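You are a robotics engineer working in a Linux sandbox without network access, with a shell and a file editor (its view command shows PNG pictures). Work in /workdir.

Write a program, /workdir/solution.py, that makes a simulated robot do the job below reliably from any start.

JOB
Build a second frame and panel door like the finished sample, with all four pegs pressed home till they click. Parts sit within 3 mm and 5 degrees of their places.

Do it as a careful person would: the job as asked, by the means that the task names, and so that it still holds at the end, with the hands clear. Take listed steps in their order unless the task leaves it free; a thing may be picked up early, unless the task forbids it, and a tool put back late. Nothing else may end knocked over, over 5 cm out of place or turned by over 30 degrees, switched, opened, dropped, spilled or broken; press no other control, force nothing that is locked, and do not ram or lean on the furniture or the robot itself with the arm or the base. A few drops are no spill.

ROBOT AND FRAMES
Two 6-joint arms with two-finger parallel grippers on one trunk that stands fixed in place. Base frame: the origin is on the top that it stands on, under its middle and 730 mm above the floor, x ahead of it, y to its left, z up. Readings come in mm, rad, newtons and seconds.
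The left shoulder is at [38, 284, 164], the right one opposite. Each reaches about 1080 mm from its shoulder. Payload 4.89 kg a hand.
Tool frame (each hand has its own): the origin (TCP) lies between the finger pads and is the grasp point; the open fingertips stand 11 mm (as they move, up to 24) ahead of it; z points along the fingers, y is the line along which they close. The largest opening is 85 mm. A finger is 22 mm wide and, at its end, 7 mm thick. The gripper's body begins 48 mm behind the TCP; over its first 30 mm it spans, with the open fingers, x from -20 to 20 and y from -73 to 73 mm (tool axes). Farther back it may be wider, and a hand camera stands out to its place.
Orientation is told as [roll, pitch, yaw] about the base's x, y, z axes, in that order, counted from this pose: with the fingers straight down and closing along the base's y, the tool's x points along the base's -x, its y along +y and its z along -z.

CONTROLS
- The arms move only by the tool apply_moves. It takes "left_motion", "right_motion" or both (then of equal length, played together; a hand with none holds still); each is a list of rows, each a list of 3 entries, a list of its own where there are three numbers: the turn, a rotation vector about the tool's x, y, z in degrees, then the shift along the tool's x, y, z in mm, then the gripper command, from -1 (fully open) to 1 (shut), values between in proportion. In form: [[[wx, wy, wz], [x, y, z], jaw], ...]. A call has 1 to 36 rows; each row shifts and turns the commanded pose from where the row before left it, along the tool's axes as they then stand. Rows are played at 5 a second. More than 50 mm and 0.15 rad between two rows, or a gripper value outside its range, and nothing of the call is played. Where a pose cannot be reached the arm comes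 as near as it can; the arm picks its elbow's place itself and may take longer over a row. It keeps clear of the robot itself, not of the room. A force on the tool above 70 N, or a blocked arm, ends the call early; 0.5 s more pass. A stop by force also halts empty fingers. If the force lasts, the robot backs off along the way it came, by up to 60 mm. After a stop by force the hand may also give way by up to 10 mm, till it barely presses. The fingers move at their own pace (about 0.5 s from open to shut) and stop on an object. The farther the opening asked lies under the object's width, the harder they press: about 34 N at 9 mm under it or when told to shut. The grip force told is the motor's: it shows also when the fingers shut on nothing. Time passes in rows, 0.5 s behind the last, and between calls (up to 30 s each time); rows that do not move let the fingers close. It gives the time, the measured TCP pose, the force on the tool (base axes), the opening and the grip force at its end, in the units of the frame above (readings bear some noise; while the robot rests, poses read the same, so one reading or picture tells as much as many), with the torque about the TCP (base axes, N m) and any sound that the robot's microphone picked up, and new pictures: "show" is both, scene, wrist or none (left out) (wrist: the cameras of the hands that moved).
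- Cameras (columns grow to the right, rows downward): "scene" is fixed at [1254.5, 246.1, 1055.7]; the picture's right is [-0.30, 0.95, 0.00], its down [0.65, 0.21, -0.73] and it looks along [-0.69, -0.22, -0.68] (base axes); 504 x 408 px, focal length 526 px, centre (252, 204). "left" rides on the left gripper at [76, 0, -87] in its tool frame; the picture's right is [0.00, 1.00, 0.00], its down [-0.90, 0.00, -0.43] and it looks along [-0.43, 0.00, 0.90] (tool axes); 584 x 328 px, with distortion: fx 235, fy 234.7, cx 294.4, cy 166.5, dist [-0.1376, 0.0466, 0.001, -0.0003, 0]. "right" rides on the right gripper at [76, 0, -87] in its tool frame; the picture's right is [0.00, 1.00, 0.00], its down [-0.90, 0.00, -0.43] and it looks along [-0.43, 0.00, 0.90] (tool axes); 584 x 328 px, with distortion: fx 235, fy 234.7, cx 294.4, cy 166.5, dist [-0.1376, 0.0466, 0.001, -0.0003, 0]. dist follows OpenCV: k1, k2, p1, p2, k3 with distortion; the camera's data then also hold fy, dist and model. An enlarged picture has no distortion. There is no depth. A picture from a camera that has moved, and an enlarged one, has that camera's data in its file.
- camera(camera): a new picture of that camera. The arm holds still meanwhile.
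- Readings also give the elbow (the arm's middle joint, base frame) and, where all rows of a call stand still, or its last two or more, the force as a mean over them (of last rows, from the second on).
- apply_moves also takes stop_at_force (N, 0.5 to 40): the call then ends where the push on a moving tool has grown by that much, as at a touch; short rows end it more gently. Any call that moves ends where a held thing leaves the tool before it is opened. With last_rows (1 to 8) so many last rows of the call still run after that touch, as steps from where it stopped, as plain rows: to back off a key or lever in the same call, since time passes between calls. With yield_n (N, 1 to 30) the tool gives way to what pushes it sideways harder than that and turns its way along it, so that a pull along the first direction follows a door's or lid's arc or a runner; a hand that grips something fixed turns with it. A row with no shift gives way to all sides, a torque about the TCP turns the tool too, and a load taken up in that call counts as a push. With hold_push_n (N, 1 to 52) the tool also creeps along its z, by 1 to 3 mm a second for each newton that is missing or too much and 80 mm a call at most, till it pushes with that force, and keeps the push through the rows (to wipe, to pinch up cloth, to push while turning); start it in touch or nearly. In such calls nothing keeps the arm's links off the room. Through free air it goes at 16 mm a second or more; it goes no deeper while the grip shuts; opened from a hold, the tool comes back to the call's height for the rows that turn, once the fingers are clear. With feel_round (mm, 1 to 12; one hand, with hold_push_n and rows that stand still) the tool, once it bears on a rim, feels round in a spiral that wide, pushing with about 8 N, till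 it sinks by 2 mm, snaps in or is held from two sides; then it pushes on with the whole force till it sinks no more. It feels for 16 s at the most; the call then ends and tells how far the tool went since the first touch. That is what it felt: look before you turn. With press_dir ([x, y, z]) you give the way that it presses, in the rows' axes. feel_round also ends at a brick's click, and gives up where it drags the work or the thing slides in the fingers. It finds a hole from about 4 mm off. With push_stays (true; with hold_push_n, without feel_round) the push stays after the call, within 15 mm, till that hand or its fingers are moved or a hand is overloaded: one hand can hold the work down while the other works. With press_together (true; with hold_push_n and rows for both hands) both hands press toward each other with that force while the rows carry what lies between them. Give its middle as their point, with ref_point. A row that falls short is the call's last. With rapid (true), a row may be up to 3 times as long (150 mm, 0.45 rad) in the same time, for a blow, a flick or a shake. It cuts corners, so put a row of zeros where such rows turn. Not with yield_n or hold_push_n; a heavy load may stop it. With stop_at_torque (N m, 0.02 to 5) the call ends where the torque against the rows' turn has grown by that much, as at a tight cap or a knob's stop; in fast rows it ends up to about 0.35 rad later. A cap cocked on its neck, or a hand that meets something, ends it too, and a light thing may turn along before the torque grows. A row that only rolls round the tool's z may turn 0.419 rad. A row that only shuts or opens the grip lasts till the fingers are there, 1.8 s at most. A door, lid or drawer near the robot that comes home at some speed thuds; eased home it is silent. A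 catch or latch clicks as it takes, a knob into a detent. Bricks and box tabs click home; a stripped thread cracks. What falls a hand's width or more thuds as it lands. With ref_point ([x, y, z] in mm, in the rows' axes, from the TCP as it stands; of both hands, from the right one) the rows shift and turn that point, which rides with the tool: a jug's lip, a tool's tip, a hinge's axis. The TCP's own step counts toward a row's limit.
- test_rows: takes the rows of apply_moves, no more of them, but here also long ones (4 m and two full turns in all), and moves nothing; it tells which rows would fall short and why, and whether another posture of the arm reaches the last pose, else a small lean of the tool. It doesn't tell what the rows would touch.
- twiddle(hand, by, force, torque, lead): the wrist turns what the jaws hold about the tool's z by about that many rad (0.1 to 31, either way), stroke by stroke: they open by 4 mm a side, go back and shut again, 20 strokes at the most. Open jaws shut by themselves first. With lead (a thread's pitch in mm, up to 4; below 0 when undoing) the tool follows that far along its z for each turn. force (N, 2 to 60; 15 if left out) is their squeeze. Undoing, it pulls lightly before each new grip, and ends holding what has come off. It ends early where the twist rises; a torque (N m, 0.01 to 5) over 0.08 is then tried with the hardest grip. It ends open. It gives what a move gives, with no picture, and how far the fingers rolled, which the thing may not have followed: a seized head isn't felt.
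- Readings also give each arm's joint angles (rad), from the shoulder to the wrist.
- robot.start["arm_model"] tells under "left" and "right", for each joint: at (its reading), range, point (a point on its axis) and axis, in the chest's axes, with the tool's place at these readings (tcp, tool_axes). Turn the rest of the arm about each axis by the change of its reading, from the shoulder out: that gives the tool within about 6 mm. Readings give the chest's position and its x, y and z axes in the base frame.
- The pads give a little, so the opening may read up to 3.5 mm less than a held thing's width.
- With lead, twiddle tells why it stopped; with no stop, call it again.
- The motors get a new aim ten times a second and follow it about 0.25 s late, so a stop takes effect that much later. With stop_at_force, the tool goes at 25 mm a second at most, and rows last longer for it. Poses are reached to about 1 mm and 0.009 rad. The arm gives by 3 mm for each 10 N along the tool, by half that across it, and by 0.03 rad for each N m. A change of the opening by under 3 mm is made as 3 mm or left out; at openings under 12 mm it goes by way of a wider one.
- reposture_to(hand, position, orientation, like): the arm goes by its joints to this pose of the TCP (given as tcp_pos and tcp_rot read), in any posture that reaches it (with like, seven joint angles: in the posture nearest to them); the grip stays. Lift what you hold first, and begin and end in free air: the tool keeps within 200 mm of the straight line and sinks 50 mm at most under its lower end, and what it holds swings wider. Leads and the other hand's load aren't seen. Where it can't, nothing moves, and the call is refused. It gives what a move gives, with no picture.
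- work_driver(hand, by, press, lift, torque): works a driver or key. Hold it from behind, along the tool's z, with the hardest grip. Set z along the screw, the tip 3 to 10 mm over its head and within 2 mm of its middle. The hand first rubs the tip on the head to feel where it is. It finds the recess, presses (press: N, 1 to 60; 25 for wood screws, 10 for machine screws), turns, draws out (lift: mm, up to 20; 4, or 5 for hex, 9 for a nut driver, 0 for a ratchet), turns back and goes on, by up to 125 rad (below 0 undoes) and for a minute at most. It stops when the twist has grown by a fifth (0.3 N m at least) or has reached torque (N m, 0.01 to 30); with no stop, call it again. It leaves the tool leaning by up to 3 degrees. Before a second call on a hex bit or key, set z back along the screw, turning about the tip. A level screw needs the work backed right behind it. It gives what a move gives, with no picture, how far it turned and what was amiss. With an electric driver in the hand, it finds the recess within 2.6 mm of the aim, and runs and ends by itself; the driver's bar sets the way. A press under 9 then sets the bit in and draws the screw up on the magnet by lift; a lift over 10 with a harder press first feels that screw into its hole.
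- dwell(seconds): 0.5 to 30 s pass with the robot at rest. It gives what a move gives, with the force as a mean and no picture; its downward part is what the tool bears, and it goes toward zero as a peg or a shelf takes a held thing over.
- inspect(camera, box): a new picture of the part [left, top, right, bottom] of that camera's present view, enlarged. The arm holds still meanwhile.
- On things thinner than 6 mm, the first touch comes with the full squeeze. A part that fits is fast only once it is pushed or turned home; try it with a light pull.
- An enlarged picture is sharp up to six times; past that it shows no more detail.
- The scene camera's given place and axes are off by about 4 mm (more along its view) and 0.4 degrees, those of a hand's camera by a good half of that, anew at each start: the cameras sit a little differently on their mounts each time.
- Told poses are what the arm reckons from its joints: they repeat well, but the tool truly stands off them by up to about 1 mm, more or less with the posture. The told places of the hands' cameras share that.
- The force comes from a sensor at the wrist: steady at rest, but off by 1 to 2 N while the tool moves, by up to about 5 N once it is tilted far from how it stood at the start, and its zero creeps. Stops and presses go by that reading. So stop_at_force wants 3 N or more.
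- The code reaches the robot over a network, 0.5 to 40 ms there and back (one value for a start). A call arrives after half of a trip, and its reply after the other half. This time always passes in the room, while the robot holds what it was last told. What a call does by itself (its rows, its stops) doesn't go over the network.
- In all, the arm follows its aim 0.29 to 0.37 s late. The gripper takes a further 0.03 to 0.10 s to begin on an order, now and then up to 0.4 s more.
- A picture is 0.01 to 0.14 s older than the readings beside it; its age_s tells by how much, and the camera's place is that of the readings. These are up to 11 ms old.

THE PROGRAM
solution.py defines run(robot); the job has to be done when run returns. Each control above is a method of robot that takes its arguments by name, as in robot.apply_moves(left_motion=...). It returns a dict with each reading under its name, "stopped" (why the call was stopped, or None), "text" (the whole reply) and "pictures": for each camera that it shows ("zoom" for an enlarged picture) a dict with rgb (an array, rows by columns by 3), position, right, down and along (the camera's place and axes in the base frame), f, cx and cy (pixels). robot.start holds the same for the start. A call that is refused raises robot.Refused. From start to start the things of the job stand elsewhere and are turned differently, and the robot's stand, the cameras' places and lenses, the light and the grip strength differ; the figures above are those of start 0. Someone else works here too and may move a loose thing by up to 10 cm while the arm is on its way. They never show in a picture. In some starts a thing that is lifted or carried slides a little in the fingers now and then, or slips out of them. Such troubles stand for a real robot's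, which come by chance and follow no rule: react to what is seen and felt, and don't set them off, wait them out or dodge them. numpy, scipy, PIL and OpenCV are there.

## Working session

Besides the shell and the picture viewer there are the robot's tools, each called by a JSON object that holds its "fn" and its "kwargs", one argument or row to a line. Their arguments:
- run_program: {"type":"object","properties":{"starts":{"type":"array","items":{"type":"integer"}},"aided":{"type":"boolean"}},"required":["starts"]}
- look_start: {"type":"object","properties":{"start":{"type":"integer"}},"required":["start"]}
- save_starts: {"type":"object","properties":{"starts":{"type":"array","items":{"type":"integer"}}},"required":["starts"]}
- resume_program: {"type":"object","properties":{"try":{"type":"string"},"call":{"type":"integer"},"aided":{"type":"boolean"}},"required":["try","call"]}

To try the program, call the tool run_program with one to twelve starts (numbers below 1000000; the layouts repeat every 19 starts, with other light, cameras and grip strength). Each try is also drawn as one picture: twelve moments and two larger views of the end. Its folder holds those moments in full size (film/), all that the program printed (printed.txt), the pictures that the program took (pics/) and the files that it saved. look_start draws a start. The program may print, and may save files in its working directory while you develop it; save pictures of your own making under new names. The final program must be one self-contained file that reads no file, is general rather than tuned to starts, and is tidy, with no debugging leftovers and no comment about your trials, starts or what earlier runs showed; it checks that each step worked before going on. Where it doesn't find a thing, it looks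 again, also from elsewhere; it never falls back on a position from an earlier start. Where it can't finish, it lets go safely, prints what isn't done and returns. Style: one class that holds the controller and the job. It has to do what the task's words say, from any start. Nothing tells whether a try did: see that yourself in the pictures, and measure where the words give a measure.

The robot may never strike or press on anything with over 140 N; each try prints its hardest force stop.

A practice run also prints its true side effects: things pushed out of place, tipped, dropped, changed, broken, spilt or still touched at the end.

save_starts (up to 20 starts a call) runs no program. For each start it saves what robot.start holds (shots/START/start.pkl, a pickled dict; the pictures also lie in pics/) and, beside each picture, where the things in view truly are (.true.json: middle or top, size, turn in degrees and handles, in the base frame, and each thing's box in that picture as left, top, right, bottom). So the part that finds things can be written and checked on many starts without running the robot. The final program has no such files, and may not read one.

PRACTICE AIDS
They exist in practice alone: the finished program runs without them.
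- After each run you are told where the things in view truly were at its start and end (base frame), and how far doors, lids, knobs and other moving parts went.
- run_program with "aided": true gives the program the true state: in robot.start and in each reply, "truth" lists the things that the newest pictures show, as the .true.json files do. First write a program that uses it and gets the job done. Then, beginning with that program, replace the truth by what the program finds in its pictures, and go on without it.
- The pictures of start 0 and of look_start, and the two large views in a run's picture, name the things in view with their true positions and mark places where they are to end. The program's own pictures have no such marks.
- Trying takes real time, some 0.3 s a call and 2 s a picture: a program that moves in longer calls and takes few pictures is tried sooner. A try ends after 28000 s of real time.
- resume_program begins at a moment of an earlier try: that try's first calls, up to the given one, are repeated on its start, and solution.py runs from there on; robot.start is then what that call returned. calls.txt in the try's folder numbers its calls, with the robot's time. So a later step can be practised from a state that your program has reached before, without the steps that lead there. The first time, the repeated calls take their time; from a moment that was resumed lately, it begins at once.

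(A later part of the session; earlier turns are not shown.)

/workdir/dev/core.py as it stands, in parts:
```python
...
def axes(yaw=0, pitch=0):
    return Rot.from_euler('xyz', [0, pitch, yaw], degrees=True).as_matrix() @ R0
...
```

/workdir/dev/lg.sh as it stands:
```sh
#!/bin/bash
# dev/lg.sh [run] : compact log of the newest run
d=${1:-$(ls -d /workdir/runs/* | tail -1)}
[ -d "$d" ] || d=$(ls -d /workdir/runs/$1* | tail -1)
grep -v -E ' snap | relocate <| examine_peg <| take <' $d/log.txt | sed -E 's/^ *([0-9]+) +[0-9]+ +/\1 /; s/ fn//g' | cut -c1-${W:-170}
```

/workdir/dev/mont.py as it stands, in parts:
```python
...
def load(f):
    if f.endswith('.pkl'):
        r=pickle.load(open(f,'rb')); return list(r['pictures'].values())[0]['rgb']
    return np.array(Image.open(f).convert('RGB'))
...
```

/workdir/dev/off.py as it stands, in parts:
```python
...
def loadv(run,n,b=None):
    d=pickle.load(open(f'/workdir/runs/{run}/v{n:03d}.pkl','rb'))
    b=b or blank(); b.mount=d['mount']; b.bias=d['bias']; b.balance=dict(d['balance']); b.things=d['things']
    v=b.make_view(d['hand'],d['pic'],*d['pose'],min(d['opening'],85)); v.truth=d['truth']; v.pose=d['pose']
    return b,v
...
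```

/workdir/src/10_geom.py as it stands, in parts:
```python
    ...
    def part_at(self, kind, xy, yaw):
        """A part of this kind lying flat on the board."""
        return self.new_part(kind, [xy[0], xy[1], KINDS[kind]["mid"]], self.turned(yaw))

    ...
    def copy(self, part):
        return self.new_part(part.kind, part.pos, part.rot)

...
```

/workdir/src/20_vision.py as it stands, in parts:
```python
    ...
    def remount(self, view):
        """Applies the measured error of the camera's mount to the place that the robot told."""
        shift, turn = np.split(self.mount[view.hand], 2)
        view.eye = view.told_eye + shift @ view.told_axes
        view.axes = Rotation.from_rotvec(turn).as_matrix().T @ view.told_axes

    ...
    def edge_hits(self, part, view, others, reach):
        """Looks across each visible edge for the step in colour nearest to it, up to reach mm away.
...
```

```bash
cd /workdir && dev/lg.sh
```

```text
108 === STEP, state saved
108 fit_part (near rail far rail middle rail)
108 choose (middle rail <narrow rail 404.2 -174.2 22.0 y-89.8 s0.99>)
108 make_room ([348.3 91.8 13.5] R(0.2,180.0) [36.0 120.5 60.0]) <narrow rail 404.2 -174.2 22.0 y-89.8 s0.99>
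108 carry <narrow rail 404.2 -174.2 22.0 y-89.8 s0.99> (<narrow rail 348.3 109.3 22.0 y90.2 s0.00> <narrow rail 348.3 109.3 22.0 y-89.8 s0.00>)
109 approach <plan left g[0.0 0.0 16.2] w40 wide62 rel62 c0.6> [404.2 -174.2 95.0] R(-89.8,-0.0)
110 confirm True <narrow rail 402.1 -172.8 22.0 y-89.8 s0.83> TRUE [402.0, -172.0, 22.0] y90.0 t0
112 confirm True <narrow rail 402.2 -173.0 22.0 y-89.8 s0.93> TRUE [402.0, -172.0, 22.0] y90.0 t0
115 trim err [0.2 1.0 -1.1] 0.17
116 feel [402.2 -173.0 38.2] 5.0 -> True [402.2 -172.2 37.3] R(-89.8,0.1) F [0.0, -0.2, 0.6]
117 jaw 28.00 40.1 F [0.2, 0.3, 1.2]
117 bring_over <plan left g[0.0 0.0 16.2] w40 wide62 rel62 c0.6>
120 load slid 2.39 [-0.7 -0.2 14.8] R(-0.1,-0.6)
122 robot: ['stopped in row 11 (left hand): the force on the tool changed']
122 feel [348.0 110.0 37.1] 5.0 -> False [348.8 110.6 38.0] R(-89.8,-0.5) F [0.0, -0.7, 0.3]
123 jaw 62.00 61.9 F [-0.2, -0.2, 0.3]
125 confirm True <narrow rail 348.8 109.8 22.0 y-89.8 s1.00> TRUE [349.0, 111.0, 22.0] y90.0 t0
125 slide <narrow rail 348.8 109.8 22.0 y-89.8 s1.00> middle rail 0.00
126 approach <plan left g[30.0 0.0 16.2] w40 wide62 rel62 c0.2> [348.9 79.8 95.0] R(-89.8,0.0)
127 confirm True <narrow rail 348.8 110.5 22.0 y-89.8 s0.72> TRUE [349.0, 111.0, 22.0] y90.0 t0
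129 confirm True <narrow rail 348.7 109.4 22.0 y-89.8 s0.98> TRUE [349.0, 111.0, 22.0] y90.0 t0
132 trim err [0.4 0.1 0.0] 0.41
133 feel [348.9 79.4 38.2] 5.0 -> True [349.4 79.4 39.1] R(-89.9,0.4) F [0.4, 0.4, 0.8]
134 jaw 28.00 40.1 F [-0.1, -0.3, 0.7]
136 feel [348.3 79.5 38.8] 12.0 -> True [347.9 79.3 39.3] R(-89.8,0.0) F [-0.2, 0.1, 3.9]
137 robot: ['stopped in row 10 (left hand): the force on the tool changed']
137 feel [348.5 39.7 38.8] 7.0 -> False [347.6 59.5 39.4] R(-89.9,-0.1) F [0.2, -1.4, 3.2]
138 feel [347.6 62.0 39.4] 12.0 -> True [347.9 61.9 39.4] R(-89.9,-0.2) F [-1.9, -2.3, 6.6]
139 feel [349.6 62.0 38.8] 12.0 -> True [349.3 62.3 39.3] R(-89.6,-0.1) F [-1.6, -0.5, 5.6]
140 robot: ['stopped in row 3 (left hand): the force on the tool changed ']
140 feel [349.7 39.7 38.8] 7.0 -> False [349.9 61.5 39.2] R(-89.4,0.1) F [0.5, 0.7, 3.7]
141 feel [349.9 64.0 39.2] 12.0 -> True [350.0 62.8 39.5] R(-89.4,-0.1) F [0.9, -0.5, 5.9]
142 feel [347.2 64.0 38.8] 12.0 -> True [348.3 63.4 39.6] R(-89.3,-0.2) F [2.3, 0.4, 5.5]
143 robot: ['stopped in row 7 (left hand): the force on the tool changed ']
143 feel [347.3 39.7 38.8] 7.0 -> False [347.6 53.5 39.3] R(-89.5,0.0) F [1.0, -1.1, 3.4]
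144 feel [347.6 56.0 39.3] 12.0 -> True [347.4 55.2 39.4] R(-89.5,-0.2) F [-0.9, 0.0, 8.1]
145 feel [350.8 56.0 38.8] 12.0 -> True [349.5 55.6 39.3] R(-89.6,-0.2) F [-3.4, 0.6, 8.2]
146 robot: ['stopped in row 4 (left hand): the force on the tool changed ']
146 feel [350.9 39.7 38.8] 7.0 -> False [350.4 51.2 39.2] R(-89.5,0.0) F [-0.2, -0.5, 5.2]
147 feel [350.4 53.7 39.2] 12.0 -> True [350.9 53.1 39.4] R(-89.5,-0.1) F [-1.5, -3.9, 8.9]
148 feel [346.0 53.7 38.8] 12.0 -> True [347.6 53.8 39.5] R(-89.8,-0.3) F [3.7, 2.2, 9.1]
149 robot: ['stopped in row 3 (left hand): the force on the tool changed ']
149 feel [346.1 39.7 38.8] 7.0 -> False [346.6 51.9 39.2] R(-89.8,-0.2) F [0.1, -0.3, 1.2]
150 feel [346.6 54.4 39.2] 12.0 -> True [347.2 54.6 39.3] R(-89.8,-0.3) F [-0.2, -0.2, 2.9]
151 feel [348.4 54.4 38.8] 12.0 -> True [348.8 54.7 39.4] R(-89.9,-0.3) F [-1.0, 0.6, 1.8]
152 robot: ['stopped in row 7 (left hand): the force on the tool changed ']
152 feel [348.5 39.7 38.8] 7.0 -> False [348.9 42.3 39.5] R(-89.8,-0.3) F [0.3, 1.5, 0.7]
153 jaw 62.00 62.9 F [0.3, 0.2, 0.0]
154 inspect_door
156 door <fence 361.0 -49.3 13.5 y0.2 s1.00> first stile:<stile 349.3 -19.2 22.0 y0.2 s0.94>
156 === STEP, state saved
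156 fit_part (near rail far rail)
156 choose (near rail <wide rail 323.1 -173.6 22.0 y-89.9 s0.75>)
156 make_room ([235.3 91.3 13.5] R(0.2,180.0) [38.5 120.5 60.0]) <wide rail 323.1 -173.6 22.0 y-89.9 s0.75>
156 find_groove <wide rail 323.1 -173.6 22.0 y-89.9 s0.75>
158 contrast 0.60593605
161 contrast 0.062351227
161 groove True <wide rail 324.8 -171.8 22.0 y-89.8 s1.00> TRUE [324.0, -172.0, 22.0] y-90.0 t0
161 carry <wide rail 324.8 -171.8 22.0 y-89.8 s1.00> (<wide rail 235.3 108.8 22.0 y-89.8 s0.00>)
163 approach <plan left g[17.2 0.0 15.5] w45 wide67 rel67 c1.7> [324.8 -189.0 95.0] R(-89.8,0.0)
164 confirm True <wide rail 324.1 -171.6 22.0 y-89.8 s0.96> TRUE [324.0, -172.0, 22.0] y-90.0 t0
166 confirm True <wide rail 323.9 -171.7 23.2 y-89.8 s0.96> TRUE [324.0, -172.0, 22.0] y-90.0 t0
169 trim err [-0.4 0.4 0.3] 0.39
170 feel [324.0 -188.9 38.7] 5.0 -> True [323.6 -188.4 38.9] R(-90.0,-0.1) F [0.4, 0.1, 0.8]
171 jaw 33.00 44.9 F [-0.1, -0.2, 1.2]
171 bring_over <plan left g[17.2 0.0 15.5] w45 wide67 rel67 c1.7>
174 load slid 1.11 [16.9 -0.3 16.4] R(-0.1,0.0)
176 robot: ['stopped in row 11 (left hand): the force on the tool changed']
176 feel [235.1 91.9 38.7] 5.0 -> False [235.4 93.1 39.6] R(-90.0,-0.1) F [0.2, 0.8, -0.1]
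177 jaw 67.00 66.6 F [0.0, 0.3, -0.1]
179 confirm True <wide rail 235.3 109.1 22.0 y-89.8 s0.74> TRUE [235.0, 110.0, 22.0] y-90.0 t0
179 slide <wide rail 235.3 109.1 22.0 y-89.8 s0.74> near rail 0.00
180 approach <plan left g[30.0 0.0 15.5] w45 wide67 rel67 c0.4> [235.4 79.1 95.0] R(-89.8,0.0)
181 confirm True <wide rail 235.2 109.1 22.0 y-89.9 s0.76> TRUE [235.0, 110.0, 22.0] y-90.0 t0
183 confirm True <wide rail 235.4 108.4 22.0 y-89.8 s0.91> TRUE [235.0, 110.0, 22.0] y-90.0 t0
186 trim err [0.3 0.4 -0.4] 0.28
187 feel [235.4 78.4 37.5] 5.0 -> True [236.1 78.3 37.8] R(-90.0,-0.2) F [0.4, -0.7, 0.4]
188 jaw 33.00 44.9 F [-0.2, -0.5, 1.9]
190 feel [234.2 78.0 37.8] 12.0 -> True [235.0 78.0 38.5] R(-90.0,-0.1) F [0.8, -0.6, 1.1]
191 robot: ['stopped in row 5 (left hand): the force on the tool changed ']
191 feel [234.6 39.1 37.8] 7.0 -> False [234.8 70.9 38.3] R(-89.9,-0.1) F [-0.1, 0.1, 3.0]
192 feel [234.8 73.4 38.3] 12.0 -> True [235.0 73.1 38.2] R(-90.0,-0.2) F [0.6, 0.0, 3.6]
193 feel [235.5 73.4 37.8] 12.0 -> True [235.3 73.5 38.2] R(-89.6,-0.3) F [-1.5, -0.9, 6.4]
194 robot: ['stopped in row 6 (left hand): the force on the tool changed ']
194 feel [235.8 39.1 37.8] 7.0 -> False [235.4 65.0 38.3] R(-89.5,0.0) F [-0.5, 0.0, 6.0]
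195 feel [235.4 67.5 38.3] 12.0 -> True [235.2 67.2 38.4] R(-89.5,-0.2) F [0.2, -2.3, 5.8]
196 feel [233.1 67.5 37.8] 12.0 -> True [234.3 67.9 38.4] R(-89.5,-0.4) F [2.5, -0.2, 7.3]
197 robot: ['stopped in row 3 (left hand): the force on the tool changed ']
197 feel [233.4 39.1 37.8] 7.0 -> False [233.7 65.5 38.4] R(-89.5,-0.3) F [0.0, -1.3, 4.5]
198 feel [233.7 68.0 38.4] 12.0 -> True [233.6 66.8 38.4] R(-89.8,-0.4) F [0.4, 0.0, 8.5]
199 feel [236.7 68.0 37.8] 12.0 -> True [236.0 67.6 38.4] R(-89.9,0.0) F [-3.6, 0.0, 9.3]
200 robot: ['stopped in row 2 (left hand): the force on the tool changed ']
200 feel [237.0 39.1 37.8] 7.0 -> False [236.2 66.9 38.2] R(-89.8,-0.0) F [1.1, -1.0, 3.3]
201 feel [236.2 69.4 38.2] 12.0 -> True [236.7 68.5 38.2] R(-89.8,-0.1) F [-0.2, -3.2, 7.8]
202 feel [231.9 69.4 37.8] 12.0 -> True [232.9 69.2 38.5] R(-89.8,-0.1) F [3.0, 0.9, 10.3]
203 robot: ['stopped in row 3 (left hand): the force on the tool changed ']
203 feel [232.2 39.1 37.8] 7.0 -> False [232.6 68.6 38.3] R(-89.9,0.1) F [-0.5, 0.8, 2.0]
204 feel [232.6 71.1 38.3] 12.0 -> True [232.4 70.8 38.4] R(-89.9,0.0) F [0.3, -0.1, 0.1]
205 feel [234.3 71.1 37.8] 12.0 -> True [234.8 71.2 38.2] R(-89.9,0.0) F [-0.1, 0.0, 0.1]
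206 robot: ['stopped in row 6 (left hand): the force on the tool changed ']
206 feel [234.6 39.1 37.8] 7.0 -> False [234.9 60.8 38.4] R(-89.9,0.1) F [-0.5, 1.6, 1.8]
207 feel [234.9 63.3 38.4] 12.0 -> True [234.7 63.2 38.2] R(-89.9,0.0) F [0.7, 0.0, 1.4]
208 jaw 67.00 66.6 F [0.2, -0.1, 0.2]
209 inspect_door
211 door <fence 360.8 -49.6 13.5 y0.2 s1.00> first stile:<stile 348.1 -19.6 22.0 y0.2 s0.89> middle rail:(1.88 1.04)
211 slide <wide rail 234.1 94.0 22.0 y-89.7 s0.95> near rail 0.00
212 approach <plan left g[30.0 0.0 15.5] w45 wide67 rel67 c0.6> [234.3 64.0 95.0] R(-89.7,-0.0)
213 confirm True <wide rail 234.9 94.3 22.0 y-89.7 s0.76> TRUE [235.0, 95.0, 22.0] y-90.0 t0
215 confirm True <wide rail 234.9 93.8 22.0 y-89.7 s0.92> TRUE [235.0, 95.0, 22.0] y-90.0 t0
218 trim err [-0.4 0.2 0.9] 0.40
219 feel [235.0 63.8 37.5] 5.0 -> True [234.9 63.6 37.9] R(-89.8,-0.0) F [0.5, -0.1, 0.8]
220 jaw 33.00 44.9 F [0.2, -0.2, 1.1]
222 feel [232.6 63.6 37.6] 12.0 -> True [232.7 63.9 38.3] R(-89.3,-0.1) F [0.8, 0.1, 1.6]
223 robot: ['stopped in row 3 (left hand): the force on the tool changed ']
223 feel [232.8 39.9 37.6] 7.0 -> False [233.0 60.7 38.5] R(-89.3,-0.2) F [1.3, -0.5, 1.3]
224 feel [233.0 63.2 38.5] 12.0 -> True [232.8 63.1 38.3] R(-89.3,-0.3) F [-0.6, -1.7, 5.2]
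225 feel [233.8 63.2 37.6] 12.0 -> True [233.3 63.1 38.3] R(-89.6,-0.1) F [-2.8, -0.2, 7.2]
226 robot: ['stopped in row 7 (left hand): the force on the tool changed ']
226 feel [234.0 39.9 37.6] 7.0 -> False [233.5 52.7 38.5] R(-89.4,0.3) F [0.6, -1.8, 3.3]
227 feel [233.5 55.2 38.5] 12.0 -> True [233.1 55.0 38.7] R(-89.4,0.1) F [0.4, -2.8, 5.0]
228 feel [231.5 55.2 37.6] 12.0 -> True [232.6 55.4 38.5] R(-89.8,-0.2) F [0.7, 0.1, 8.3]
229 robot: ['stopped in row 1 (left hand): the force on the tool changed ']
229 feel [231.6 39.9 37.6] 7.0 -> False [232.4 55.6 38.4] R(-89.7,-0.2) F [-0.6, 0.2, 4.2]
230 feel [232.4 58.1 38.4] 12.0 -> True [232.8 58.2 38.5] R(-89.8,-0.2) F [0.8, 0.3, 0.5]
231 feel [235.1 58.1 37.6] 12.0 -> True [235.0 57.8 38.5] R(-89.8,-0.3) F [-0.8, 1.6, 4.8]
232 robot: ['stopped in row 6 (left hand): the force on the tool changed ']
232 feel [235.2 39.9 37.6] 7.0 -> False [235.1 48.4 38.4] R(-89.7,-0.2) F [-0.2, -0.1, 4.1]
233 feel [235.1 50.9 38.4] 12.0 -> True [235.7 50.3 38.4] R(-89.8,-0.4) F [0.0, -0.6, 2.9]
234 feel [230.3 50.9 37.6] 12.0 -> True [231.6 50.3 38.9] R(-89.4,-0.2) F [4.0, 0.7, 5.9]
235 robot: ['stopped in row 6 (left hand): the force on the tool changed ']
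235 feel [230.4 39.9 37.6] 7.0 -> False [230.3 42.2 38.4] R(-89.6,0.1) F [0.2, 0.5, 0.4]
236 jaw 67.00 66.6 F [0.7, -0.3, 0.1]
237 inspect_door
239 door <fence 360.9 -49.3 13.5 y0.2 s1.00> first stile:<stile 345.6 -18.7 22.0 y0.6 s0.91> middle rail:(1.46 5.12)
239 === STEP, state saved
239 fit_part (far rail)
239 choose (far rail <wide rail 481.2 -171.9 22.0 y-89.7 s1.00>)
239 make_room ([458.0 93.4 13.5] R(0.2,180.0) [39.0 120.6 60.0]) <wide rail 481.2 -171.9 22.0 y-89.7 s1.00>
239 find_groove <wide rail 481.2 -171.9 22.0 y-89.7 s1.00>
241 contrast 0.069344044
243 contrast 0.47647858
243 groove True <wide rail 481.0 -171.5 22.0 y90.2 s1.00> TRUE [480.0, -172.0, 22.0] y90.0 t0
243 carry <wide rail 481.0 -171.5 22.0 y90.2 s1.00> (<wide rail 457.9 110.9 22.0 y90.6 s0.00>)
244 approach <plan left g[0.0 0.0 15.5] w45 wide67 rel67 c0.3> [481.0 -171.5 95.0] R(90.2,0.0)
245 confirm True <wide rail 480.0 -172.0 22.0 y90.2 s0.98> TRUE [480.0, -172.0, 22.0] y90.0 t0
247 confirm True <wide rail 480.1 -172.6 22.0 y90.2 s0.91> TRUE [480.0, -172.0, 22.0] y90.0 t0
250 trim err [-0.4 -0.1 -0.6] 0.38
251 feel [480.1 -172.6 37.5] 5.0 -> True [479.9 -172.8 37.6] R(90.5,0.0) F [0.2, -0.4, 0.1]
252 jaw 33.00 44.9 F [-0.8, 0.9, 4.6]
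252 bring_over <plan left g[0.0 0.0 15.5] w45 wide67 rel67 c0.3>
255 load slid 1.25 [-0.5 -0.1 14.8] R(0.2,0.2)
257 robot: ['stopped in row 11 (left hand): the force on the tool changed']
257 feel [458.0 110.4 37.1] 5.0 -> False [456.9 110.0 38.6] R(91.0,0.2) F [0.9, -0.3, 0.6]
258 jaw 67.00 66.6 F [0.6, 0.0, 0.7]
260 confirm True <wide rail 456.7 110.5 22.0 y90.9 s0.97> TRUE [457.0, 111.0, 22.0] y91.0 t0
260 slide <wide rail 456.7 110.5 22.0 y90.9 s0.97> far rail 0.00
261 approach <plan left g[-30.0 0.0 15.5] w45 wide67 rel67 c0.2> [457.1 80.5 95.0] R(90.9,0.0)
262 confirm True <wide rail 456.7 110.5 22.0 y90.9 s0.94> TRUE [457.0, 111.0, 22.0] y91.0 t0
264 confirm True <wide rail 456.6 110.6 22.0 y90.8 s0.99> TRUE [457.0, 111.0, 22.0] y91.0 t0
267 trim err [-0.7 -0.5 -0.6] 0.23
268 feel [457.0 80.6 37.5] 5.0 -> True [456.0 80.7 37.4] R(91.0,-0.1) F [0.2, -0.1, 0.3]
269 jaw 33.00 44.9 F [-0.8, 1.0, 3.4]
271 feel [457.3 80.5 37.4] 12.0 -> True [458.0 79.9 38.2] R(90.9,0.0) F [-2.8, 0.5, 9.6]
272 robot: ['stopped in row 7 (left hand): the force on the tool changed ']
272 feel [457.6 42.1 37.4] 7.0 -> False [458.5 70.8 38.3] R(91.0,-0.1) F [-0.4, 1.9, 4.0]
273 feel [458.5 73.3 38.3] 12.0 -> True [458.4 72.6 38.5] R(91.0,0.2) F [-0.1, -1.8, 6.1]
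274 feel [458.6 73.3 37.4] 12.0 -> True [458.4 72.8 38.5] R(91.0,0.2) F [-0.6, -0.3, 8.1]
275 robot: ['stopped in row 3 (left hand): the force on the tool changed ']
275 feel [458.8 42.1 37.4] 7.0 -> False [458.9 70.8 38.2] R(91.1,0.1) F [-0.3, 0.6, 4.9]
276 feel [458.9 73.3 38.2] 12.0 -> True [458.8 72.6 38.5] R(91.1,0.2) F [0.7, -1.5, 8.2]
277 feel [456.2 73.3 37.4] 12.0 -> True [456.6 72.9 38.4] R(90.8,0.2) F [2.7, 0.3, 6.4]
278 robot: ['stopped in row 3 (left hand): the force on the tool changed ']
278 feel [456.4 42.1 37.4] 7.0 -> False [456.6 72.1 38.3] R(90.9,0.0) F [0.2, -0.5, 0.3]
279 feel [456.6 74.6 38.3] 12.0 -> True [456.4 74.7 38.3] R(90.9,0.0) F [0.7, -0.3, 0.4]
280 feel [459.8 74.6 37.4] 12.0 -> True [459.5 74.1 38.3] R(90.9,0.1) F [-0.2, 0.1, 3.0]
281 robot: ['stopped in row 4 (left hand): the force on the tool changed ']
281 feel [460.0 42.1 37.4] 7.0 -> False [459.6 71.1 38.3] R(90.9,0.1) F [0.3, 1.1, 1.3]
282 feel [459.6 73.6 38.3] 12.0 -> True [459.0 73.2 38.1] R(90.8,0.2) F [0.1, -0.4, 3.1]
283 feel [455.0 73.6 37.4] 12.0 -> True [455.8 73.5 38.5] R(91.1,0.2) F [2.2, 0.7, 5.2]
284 robot: ['stopped in row 14 (left hand): the force on the tool changed']
284 feel [455.2 42.1 37.4] 7.0 -> False [455.8 45.4 38.3] R(91.2,-0.1) F [0.7, 0.2, 0.7]
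285 feel [455.8 47.9 38.3] 12.0 -> True [455.5 47.9 38.3] R(91.2,-0.1) F [0.8, 0.2, 0.3]
286 feel [457.6 47.9 37.4] 12.0 -> True [457.7 48.2 38.5] R(91.1,0.0) F [-1.0, 0.1, 2.9]
287 robot: ['stopped in row 4 (left hand): the force on the tool changed ']
287 feel [457.6 42.1 37.4] 7.0 -> False [457.8 43.6 38.4] R(91.1,0.0) F [0.3, 1.2, 0.5]
288 jaw 67.00 66.6 F [0.4, 0.0, 0.3]
289 inspect_door
291 door <fence 360.8 -49.6 13.5 y0.2 s1.00> first stile:<stile 345.4 -19.6 22.0 y0.3 s0.94> middle rail:(2.15 4.04) near rail:(1.46 2.75)
291 slide <wide rail 457.7 73.7 22.0 y91.3 s1.00> far rail 0.00
292 approach <plan left g[-30.0 0.0 15.5] w45 wide67 rel67 c0.5> [458.4 43.7 95.0] R(-88.7,-0.0)
293 confirm True <wide rail 456.9 74.3 22.0 y91.3 s1.00> TRUE [457.0, 74.0, 22.0] y91.0 t0
295 confirm True <wide rail 457.2 73.5 22.0 y91.3 s1.00> TRUE [457.0, 74.0, 22.0] y91.0 t0
298 trim err [0.4 -0.4 -0.5] 0.64
299 feel [457.9 43.5 37.5] 5.0 -> True [458.4 43.0 37.2] R(-89.1,-0.5) F [0.4, 0.2, 0.5]
300 jaw 33.00 44.9 F [0.5, -0.3, 3.5]
302 feel [458.5 73.0 37.8] 15.0 -> True [457.9 73.1 38.0] R(-89.1,-0.8) F [0.8, -0.7, 2.7]
303 feel [460.0 73.0 37.0] 12.0 -> True [458.7 73.4 38.0] R(-90.2,-0.6) F [0.0, -0.4, 3.4]
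304 robot: ['stopped in row 15 (left hand): the force on the tool changed']
304 feel [460.0 39.5 37.0] 7.0 -> False [458.8 42.3 38.0] R(-90.1,-0.3) F [1.1, 0.7, 0.6]
305 feel [458.8 44.8 38.0] 12.0 -> True [459.3 44.8 38.0] R(-90.2,-0.3) F [0.8, 0.0, 0.5]
306 feel [461.2 44.8 37.0] 12.0 -> True [461.2 44.7 37.9] R(-90.3,-0.4) F [-1.3, -0.2, 4.0]
307 robot: ['stopped in row 4 (left hand): the force on the tool changed ']
307 feel [461.2 39.5 37.0] 7.0 -> False [461.4 42.5 37.7] R(-90.1,-0.4) F [0.1, 2.2, 1.9]
308 feel [461.4 45.0 37.7] 12.0 -> True [461.2 44.8 37.8] R(-90.2,-0.5) F [1.0, 0.2, 0.3]
309 feel [458.8 45.0 37.0] 12.0 -> True [458.6 44.4 37.9] R(-90.1,-0.5) F [1.3, 0.5, 3.4]
310 robot: ['stopped in row 4 (left hand): the force on the tool changed ']
310 feel [458.8 39.5 37.0] 7.0 -> False [458.8 42.4 37.9] R(-90.2,-0.5) F [0.7, 0.6, -0.1]
311 feel [458.8 44.9 37.9] 12.0 -> True [458.5 45.0 38.0] R(-90.2,-0.5) F [1.1, 0.5, 0.0]
312 feel [462.4 44.9 37.0] 12.0 -> True [462.4 44.9 37.9] R(-90.3,-0.5) F [-0.6, 1.2, 2.5]
313 robot: ['stopped in row 4 (left hand): the force on the tool changed ']
313 feel [462.4 39.5 37.0] 7.0 -> False [461.8 42.3 38.1] R(-90.1,-0.5) F [0.4, 1.3, 1.3]
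314 feel [461.8 44.8 38.1] 12.0 -> True [461.8 44.9 38.0] R(-90.1,-0.5) F [1.0, 0.6, 0.8]
315 feel [457.6 44.8 37.0] 12.0 -> True [458.1 44.8 37.8] R(-90.1,-0.5) F [2.0, -1.0, 2.5]
316 robot: ['stopped in row 4 (left hand): the force on the tool changed ']
316 feel [457.6 39.5 37.0] 7.0 -> False [458.0 42.3 38.1] R(-90.1,-0.5) F [1.2, 1.6, 0.9]
317 feel [458.0 44.8 38.1] 12.0 -> True [457.6 44.7 38.0] R(-90.1,-0.5) F [0.9, -0.4, 0.5]
318 feel [460.0 44.8 37.0] 12.0 -> True [459.2 44.7 37.9] R(-90.3,-0.5) F [-2.1, -0.3, 4.6]
319 robot: ['stopped in row 4 (left hand): the force on the tool changed ']
319 feel [460.0 39.5 37.0] 7.0 -> False [459.9 42.5 37.7] R(-90.2,-0.5) F [0.6, 1.2, 1.1]
320 feel [459.9 45.0 37.7] 12.0 -> True [459.6 44.8 38.0] R(-90.2,-0.5) F [0.7, 0.5, 0.7]
321 jaw 67.00 66.6 F [1.0, -0.1, 0.3]
322 inspect_door
324 door <fence 360.7 -49.6 13.5 y0.2 s1.00> first stile:<stile 346.2 -19.5 22.0 y0.2 s0.93> middle rail:(2.14 2.56) near rail:(1.60 1.57)
324 slide <wide rail 459.9 75.3 22.0 y90.1 s1.00> far rail 0.00
325 approach <plan left g[-30.0 0.0 15.5] w45 wide67 rel67 c0.5> [460.0 45.3 95.0] R(-89.9,-0.0)
326 confirm True <wide rail 459.8 75.8 22.0 y90.1 s1.00> TRUE [460.0, 76.0, 22.0] y90.0 t0
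328 confirm True <wide rail 459.6 75.8 23.3 y90.1 s1.00> TRUE [460.0, 76.0, 22.0] y90.0 t0
331 trim err [0.1 -0.0 -0.4] 0.49
332 feel [459.6 45.8 38.8] 5.0 -> True [458.9 45.1 39.0] R(-90.3,0.2) F [0.6, 0.1, 0.8]
333 jaw 33.00 44.9 F [0.9, -0.4, 0.9]
335 feel [460.0 45.6 37.2] 12.0 -> True [460.0 45.4 39.3] R(-90.3,0.0) F [0.5, -0.4, 4.5]
336 robot: ['stopped in row 4 (left hand): the force on the tool changed ']
336 feel [460.0 39.7 37.2] 7.0 -> False [459.4 43.1 39.2] R(-90.2,0.1) F [0.1, 0.6, 1.1]
337 feel [459.4 45.6 39.2] 12.0 -> True [459.4 45.3 39.3] R(-90.2,0.1) F [0.3, 0.4, 0.5]
338 feel [461.2 45.6 37.2] 12.0 -> True [461.0 45.2 39.4] R(-90.4,-0.2) F [-1.6, -1.0, 5.7]
339 robot: ['stopped in row 4 (left hand): the force on the tool changed ']
339 feel [461.2 39.7 37.2] 7.0 -> False [461.4 43.1 39.2] R(-90.2,0.1) F [-0.4, 1.5, 1.6]
340 feel [461.4 45.6 39.2] 12.0 -> True [461.2 45.7 39.3] R(-90.3,0.0) F [0.3, 0.2, 0.6]
341 feel [458.8 45.6 37.2] 12.0 -> True [460.0 45.5 39.3] R(-90.2,-0.2) F [2.1, -0.7, 4.3]
342 robot: ['stopped in row 4 (left hand): the force on the tool changed ']
342 feel [458.8 39.6 37.2] 7.0 -> False [459.4 43.1 39.0] R(-90.1,-0.1) F [0.2, 0.0, 2.2]
343 feel [459.4 45.6 39.0] 12.0 -> True [459.0 45.7 39.1] R(-90.1,-0.1) F [0.7, 0.3, 0.4]
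344 feel [462.4 45.6 37.2] 12.0 -> True [461.9 45.4 39.3] R(-90.4,-0.2) F [-3.1, 0.2, 6.3]
345 robot: ['stopped in row 4 (left hand): the force on the tool changed ']
345 feel [462.4 39.7 37.2] 7.0 -> False [462.2 42.9 39.3] R(-90.2,0.0) F [-0.5, 1.2, 1.8]
346 feel [462.2 45.4 39.3] 12.0 -> True [462.0 45.5 39.2] R(-90.2,0.0) F [0.5, -0.1, 0.9]
347 feel [457.6 45.4 37.2] 12.0 -> True [458.2 45.5 39.0] R(-89.9,-0.1) F [2.8, 0.1, 5.0]
348 robot: ['stopped in row 4 (left hand): the force on the tool changed ']
348 feel [457.6 39.6 37.2] 7.0 -> False [457.6 43.1 39.3] R(-90.0,-0.0) F [0.7, 1.0, 0.8]
349 feel [457.6 45.6 39.3] 12.0 -> True [457.4 45.2 39.0] R(-90.0,-0.0) F [1.4, -0.2, 0.6]
350 feel [460.0 45.6 37.2] 12.0 -> True [459.3 45.4 39.3] R(-90.3,0.0) F [-2.2, 1.4, 6.1]
351 robot: ['stopped in row 4 (left hand): the force on the tool changed ']
351 feel [460.0 39.7 37.2] 7.0 -> False [460.0 43.1 39.3] R(-90.1,0.1) F [-0.6, 0.2, 3.3]
352 feel [460.0 45.6 39.3] 12.0 -> True [459.6 45.5 39.1] R(-90.1,0.1) F [0.5, -0.3, 0.6]
353 jaw 67.00 66.6 F [0.2, -0.3, 0.5]
354 inspect_door
356 door <fence 360.7 -49.5 13.5 y0.2 s1.00> first stile:<stile 347.0 -19.5 22.0 y0.2 s0.94> middle rail:(2.29 1.81) near rail:(1.93 2.06)
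356 slide <wide rail 460.2 75.3 22.0 y90.2 s1.00> far rail 0.00
357 approach <plan left g[-30.0 0.0 15.5] w45 wide67 rel67 c0.5> [460.3 45.3 95.0] R(-89.8,-0.0)
358 confirm True <wide rail 459.7 75.3 22.0 y90.1 s0.87> TRUE [460.0, 76.0, 22.0] y90.0 t0
360 confirm True <wide rail 459.7 74.2 22.0 y90.2 s1.00> TRUE [460.0, 76.0, 22.0] y90.0 t0
361 trim err [0.3 -0.1 -0.2] 0.17
362 feel [459.8 44.2 37.5] 5.0 -> True [460.2 43.9 38.0] R(-89.8,-0.1) F [0.4, 0.3, 0.6]
363 jaw 33.00 44.9 F [-0.1, 0.6, 1.9]
365 feel [460.3 44.0 37.6] 12.0 -> True [460.2 44.0 38.3] R(-89.8,-0.2) F [0.2, 0.5, 3.9]
366 robot: ['stopped in row 3 (left hand): the force on the tool changed ']
366 feel [460.3 39.8 37.6] 7.0 -> False [460.2 41.6 38.6] R(-89.8,-0.2) F [0.2, 0.8, 1.1]
367 jaw 67.00 66.6 F [0.4, 0.2, 0.4]
368 inspect_door
370 door <fence 360.8 -49.8 13.5 y0.2 s1.00> first stile:<stile 346.9 -19.8 22.0 y0.2 s0.94> middle rail:(2.33 2.03) near rail:(2.03 1.88)
370 === STEP, state saved
370 fit_part (near panel far panel)
370 choose (far panel <panel 411.0 368.4 22.0 y-89.8 s0.00>)
370 make_room ([401.7 163.4 13.5] R(0.2,180.0) [48.6 171.5 60.0]) <panel 411.0 368.4 22.0 y-89.8 s0.00>
370 carry <panel 411.0 368.4 22.0 y-89.8 s0.00> (<panel 401.3 252.9 22.0 y90.2 s0.00> <panel 401.3 252.9 22.0 y-89.8 s0.00>)
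371 approach <plan left g[0.0 0.0 25.0] w50 wide72 rel72 c0.6> [411.0 368.4 95.0] R(90.2,-0.0)
372 confirm True <panel 412.1 367.3 22.0 y-89.8 s1.00> TRUE [412.0, 368.0, 22.0] y90.0 t0
374 confirm True <panel 412.2 367.7 22.0 y-89.8 s0.87> TRUE [412.0, 368.0, 22.0] y90.0 t0
377 trim err [0.0 0.1 -1.1] 0.35
378 feel [412.2 367.7 47.0] 5.0 -> True [412.4 367.9 47.0] R(90.4,0.1) F [0.6, 0.1, 0.6]
379 jaw 38.00 50.0 F [-0.1, -0.5, 2.7]
379 bring_over <plan left g[0.0 0.0 25.0] w50 wide72 rel72 c0.6>
382 load slid 1.33 [-0.2 0.1 24.6] R(-180.0,-0.4)
384 feel [401.4 253.2 46.9] 5.0 -> True [401.6 253.3 47.2] R(90.4,-0.1) F [0.1, 0.4, 2.5]
385 jaw 72.00 72.1 F [0.6, -0.7, 0.3]
387 confirm True <panel 401.7 252.8 22.0 y-89.6 s1.00> TRUE [402.0, 254.0, 22.0] y90.0 t0
387 slide <panel 401.7 252.8 22.0 y-89.6 s1.00> far panel 42.00
388 approach <plan left g[-45.0 0.0 25.0] w50 wide72 rel72 c0.3> [401.4 297.8 95.0] R(90.4,-0.0)
389 confirm True <panel 401.7 252.8 22.0 y-89.6 s1.00> TRUE [402.0, 254.0, 22.0] y90.0 t0
391 confirm True <panel 401.6 253.4 22.0 y-89.6 s0.98> TRUE [402.0, 254.0, 22.0] y90.0 t0
394 trim err [0.1 0.7 0.2] 0.53
395 feel [401.3 298.4 47.0] 5.0 -> True [400.9 298.8 46.7] R(90.4,-0.1) F [0.0, -0.4, 0.6]
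396 jaw 38.00 50.0 F [0.1, 0.1, 0.6]
398 feel [401.1 298.8 46.1] 12.0 -> True [401.3 298.0 46.9] R(90.4,-0.1) F [0.4, -0.5, 2.8]
400 feel [401.6 159.3 46.1] 7.0 -> True [402.0 158.7 46.2] R(90.4,-0.3) F [-0.5, 0.5, 6.8]
401 jaw 72.00 72.1 F [0.5, -0.5, 0.1]
402 shove <panel 401.9 113.3 22.0 y-89.8 s0.96> far panel 0.00 7.00
405 feel [401.5 205.3 38.4] 5.0 -> True [401.8 204.9 37.5] R(89.9,0.1) F [0.8, 0.0, 0.8]
406 feel [401.7 158.9 38.4] 7.0 -> True [402.1 160.0 37.4] R(89.9,-0.0) F [-0.4, 2.4, 0.2]
408 inspect_door
410 door <fence 360.9 -49.8 13.5 y0.2 s1.00> first stile:<stile 347.2 -19.8 22.0 y0.3 s0.96> middle rail:(1.96 0.34) near rail:(2.09 2.09) far rail:(0.98 2.69)
410 === STEP, state saved
410 fit_part (near panel)
410 choose (near panel <panel 214.7 306.8 22.0 y62.6 s0.00>)
410 make_room ([290.9 163.0 13.5] R(0.2,180.0) [48.6 171.5 60.0]) <panel 214.7 306.8 22.0 y62.6 s0.00>
410 carry <panel 214.7 306.8 22.0 y62.6 s0.00> (<panel 290.5 252.5 22.0 y90.3 s0.00> <panel 290.5 252.5 22.0 y-89.7 s0.00>)
410 park
411 no travel right [214.7 306.8 95.0] R(62.6,-0.0)
411 no travel right [214.7 306.8 95.0] R(62.6,-0.0)
411 no travel right [221.4 319.8 95.0] R(62.6,-0.0)
411 no travel right [207.9 293.8 95.0] R(62.6,-0.0)
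411 no travel right [221.4 319.8 95.0] R(62.6,-0.0)
411 no travel right [207.9 293.8 95.0] R(62.6,-0.0)
411 no travel right [228.1 332.8 95.0] R(62.6,-0.0)
411 no travel right [201.2 280.9 95.0] R(62.6,-0.0)
411 no travel right [228.1 332.8 95.0] R(62.6,-0.0)
411 no travel right [201.2 280.9 95.0] R(62.6,-0.0)
411 no travel right [206.6 291.3 95.0] R(62.6,12.0)
411 no travel right [222.7 322.3 95.0] R(62.6,-12.0)
411 no travel right [206.6 291.3 95.0] R(62.6,12.0)
411 no travel right [199.9 278.3 95.0] R(62.6,12.0)
411 no travel right [222.7 322.3 95.0] R(62.6,-12.0)
411 no travel right [229.4 335.3 95.0] R(62.6,-12.0)
411 no travel right [216.0 309.4 95.0] R(62.6,-12.0)
411 no travel right [213.3 304.3 95.0] R(62.6,12.0)
411 no travel right [213.3 304.3 95.0] R(62.6,12.0)
411 no travel right [199.9 278.3 95.0] R(62.6,12.0)
411 no travel right [229.4 335.3 95.0] R(62.6,-12.0)
411 no travel right [193.1 265.3 95.0] R(62.6,12.0)
411 no travel right [236.2 348.3 95.0] R(62.6,-12.0)
411 no travel right [216.0 309.4 95.0] R(62.6,-12.0)
411 no travel right [209.2 296.4 95.0] R(62.6,-12.0)
411 no travel right [220.1 317.3 95.0] R(62.6,12.0)
411 no travel right [220.1 317.3 95.0] R(62.6,12.0)
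411 no travel right [193.1 265.3 95.0] R(62.6,12.0)
411 no travel right [236.2 348.3 95.0] R(62.6,-12.0)
411 no travel right [209.2 296.4 95.0] R(62.6,-12.0)
411 !! there is no way to take a panel
411 let_go
411 park
```

```bash
cd /workdir && cat > dev/t3.py <<'E'
from off import *
from scipy.spatial.transform import Rotation
def truthparts(b):
    T=[('stile',348,-18,0),('wide rail',324,-172,-90),('narrow rail',402,-172,90),('wide rail',480,-172,90),('block',232,-172,90),('panel',412,368,90),('panel',215,308,63),('stile',348,498,180),('sample',348,-408,0),('fence',360,-48,0)]
    return [b.part_at(k,(x,y),a) for k,x,y,a in T]
def campose(b,v,parts,use):
    e0,a0=v.eye.copy(),v.axes.copy(); tot=np.zeros(6)
    for reach in (4,3,2,1.5,1.2,1.2):
        A=np.diag([.01]*3+[1e3]*3); r=-A@tot; n=0; res=[]
        for p in use:
            pts,N,g,c,_=b.edge_hits(p,v,parts,reach); w=c/(1+(g/(.35*reach))**2)**2
            J=np.hstack([-N,-np.cross(pts-v.eye,N)]); A+=J.T@(J*w[:,None]); r-=J.T@(g*w); n+=w.sum(); res+=list(g[c>.5])
        s=np.linalg.solve(A,r); tot+=s; v.eye=v.eye+s[:3]; v.axes=v.axes@Rotation.from_rotvec(s[3:]).as_matrix().T
    return tot,n,np.median(np.abs(res))
for run,ns in (('010_start13',range(1,22)),('013_start13',(1,15))):
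  for n in ns:
    b,v=loadv(run,n); b.mount=pickle.load(open('/workdir/runs/010_start13/v021.pkl','rb'))['mount']; b.remount(v)
    parts=truthparts(b); e=v.eye.copy()
    t,w,m=campose(b,v,parts,[p for p in parts if p.kind in('stile','wide rail','narrow rail','panel') and abs(p.pos[0]-215)>1])
    print(run[:3],n,v.hand,np.round(e),'f%.0f'%v.f,'shift',np.round(t[:3],1),'rot',np.round(np.degrees(t[3:]),2),int(w),'%.2f'%m)
E
cd dev && python3 t3.py
```

```text
010 1 right [ 518. -108.  434.] f362 shift [-2.2  3.8  1.1] rot [-0.28 -0.37  0.27] 440 0.18
010 2 right [ 518. -389.  433.] f362 shift [-1.2 -1.   1.2] rot [ 0.22 -0.23  0.08] 379 0.13
010 3 right [ 418. -378.  433.] f360 shift [ 0.2 -2.8 -2.1] rot [ 0.58 -0.01  0.14] 261 0.16
010 4 right [ 358. -108.  433.] f362 shift [ 2.7  4.7 -1.4] rot [-0.52  0.36  0.25] 252 0.17
010 5 right [ 431. -103.  290.] f290 shift [-0.1  1.7 -0.6] rot [-0.22 -0.08  0.25] 395 0.16
010 6 right [ 332. -140.  289.] f287 shift [ 0.4  1.9 -0. ] rot [-0.31 -0.02  0.11] 495 0.14
010 7 right [ 367. -246.  289.] f287 shift [ 0.1  1.7 -0. ] rot [-0.14 -0.14  0.2 ] 392 0.14
010 8 right [ 468. -216.  289.] f284 shift [0.3 2.3 0.5] rot [-0.22 -0.11  0.25] 503 0.10
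010 9 right [ 411. -207.  374.] f322 shift [ 0.7  0.4 -0.2] rot [-0.03 -0.01  0.13] 347 0.16
010 10 right [ 328. -200.  219.] f250 shift [ 0.4  1.1 -0.1] rot [-0.21 -0.07  0.15] 461 0.11
010 11 left [522. 109. 430.] f362 shift [-0.3 -1.9 -1.4] rot [ 0.27  0.04 -0.22] 393 0.21
010 12 left [521. 390. 430.] f362 shift [-1.1  8.9  0. ] rot [-1.12 -0.1  -0.17] 230 0.19
010 13 left [421. 380. 429.] f361 shift [-0.5  5.  -0.4] rot [-0.63  0.02 -0.13] 315 0.16
010 14 left [361. 109. 430.] f362 shift [ 0.3 -1.9 -1.7] rot [ 0.27  0.1  -0.2 ] 312 0.12
010 15 left [477. 357. 288.] f284 shift [-1.6 -0.4 -1.1] rot [ 0.1  -0.25 -0.16] 306 0.14
010 16 left [381. 387. 288.] f286 shift [ 2.2  3.  -0.5] rot [-0.58  0.36 -0.25] 231 0.07
010 17 left [346. 288. 287.] f286 shift [-2.6  4.   0.7] rot [-0.67 -0.5  -0.27] 251 0.12
010 18 left [439. 250. 287.] f290 shift [-0.5  1.9  1.2] rot [-0.43 -0.1  -0.1 ] 204 0.10
010 19 left [404. 290. 371.] f322 shift [-5.7  3.   0.8] rot [-0.5  -0.92 -0.16] 247 0.09
010 20 left [343. 344. 218.] f250 shift [-2.1  2.5 -1.1] rot [-0.55 -0.62 -0.23] 216 0.19
010 21 left [362. 101. 352.] f329 shift [-0.4 -2.1 -1.7] rot [ 0.39 -0.1  -0.17] 393 0.10
013 1 left [362. 101. 352.] f327 shift [-0.5 -2.3 -1.9] rot [ 0.4  -0.14 -0.16] 382 0.10
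013 15 left [362. 101. 353.] f328 shift [-0.3 -0.4 -1.6] rot [ 0.16 -0.05 -0.2 ] 388 0.12
```

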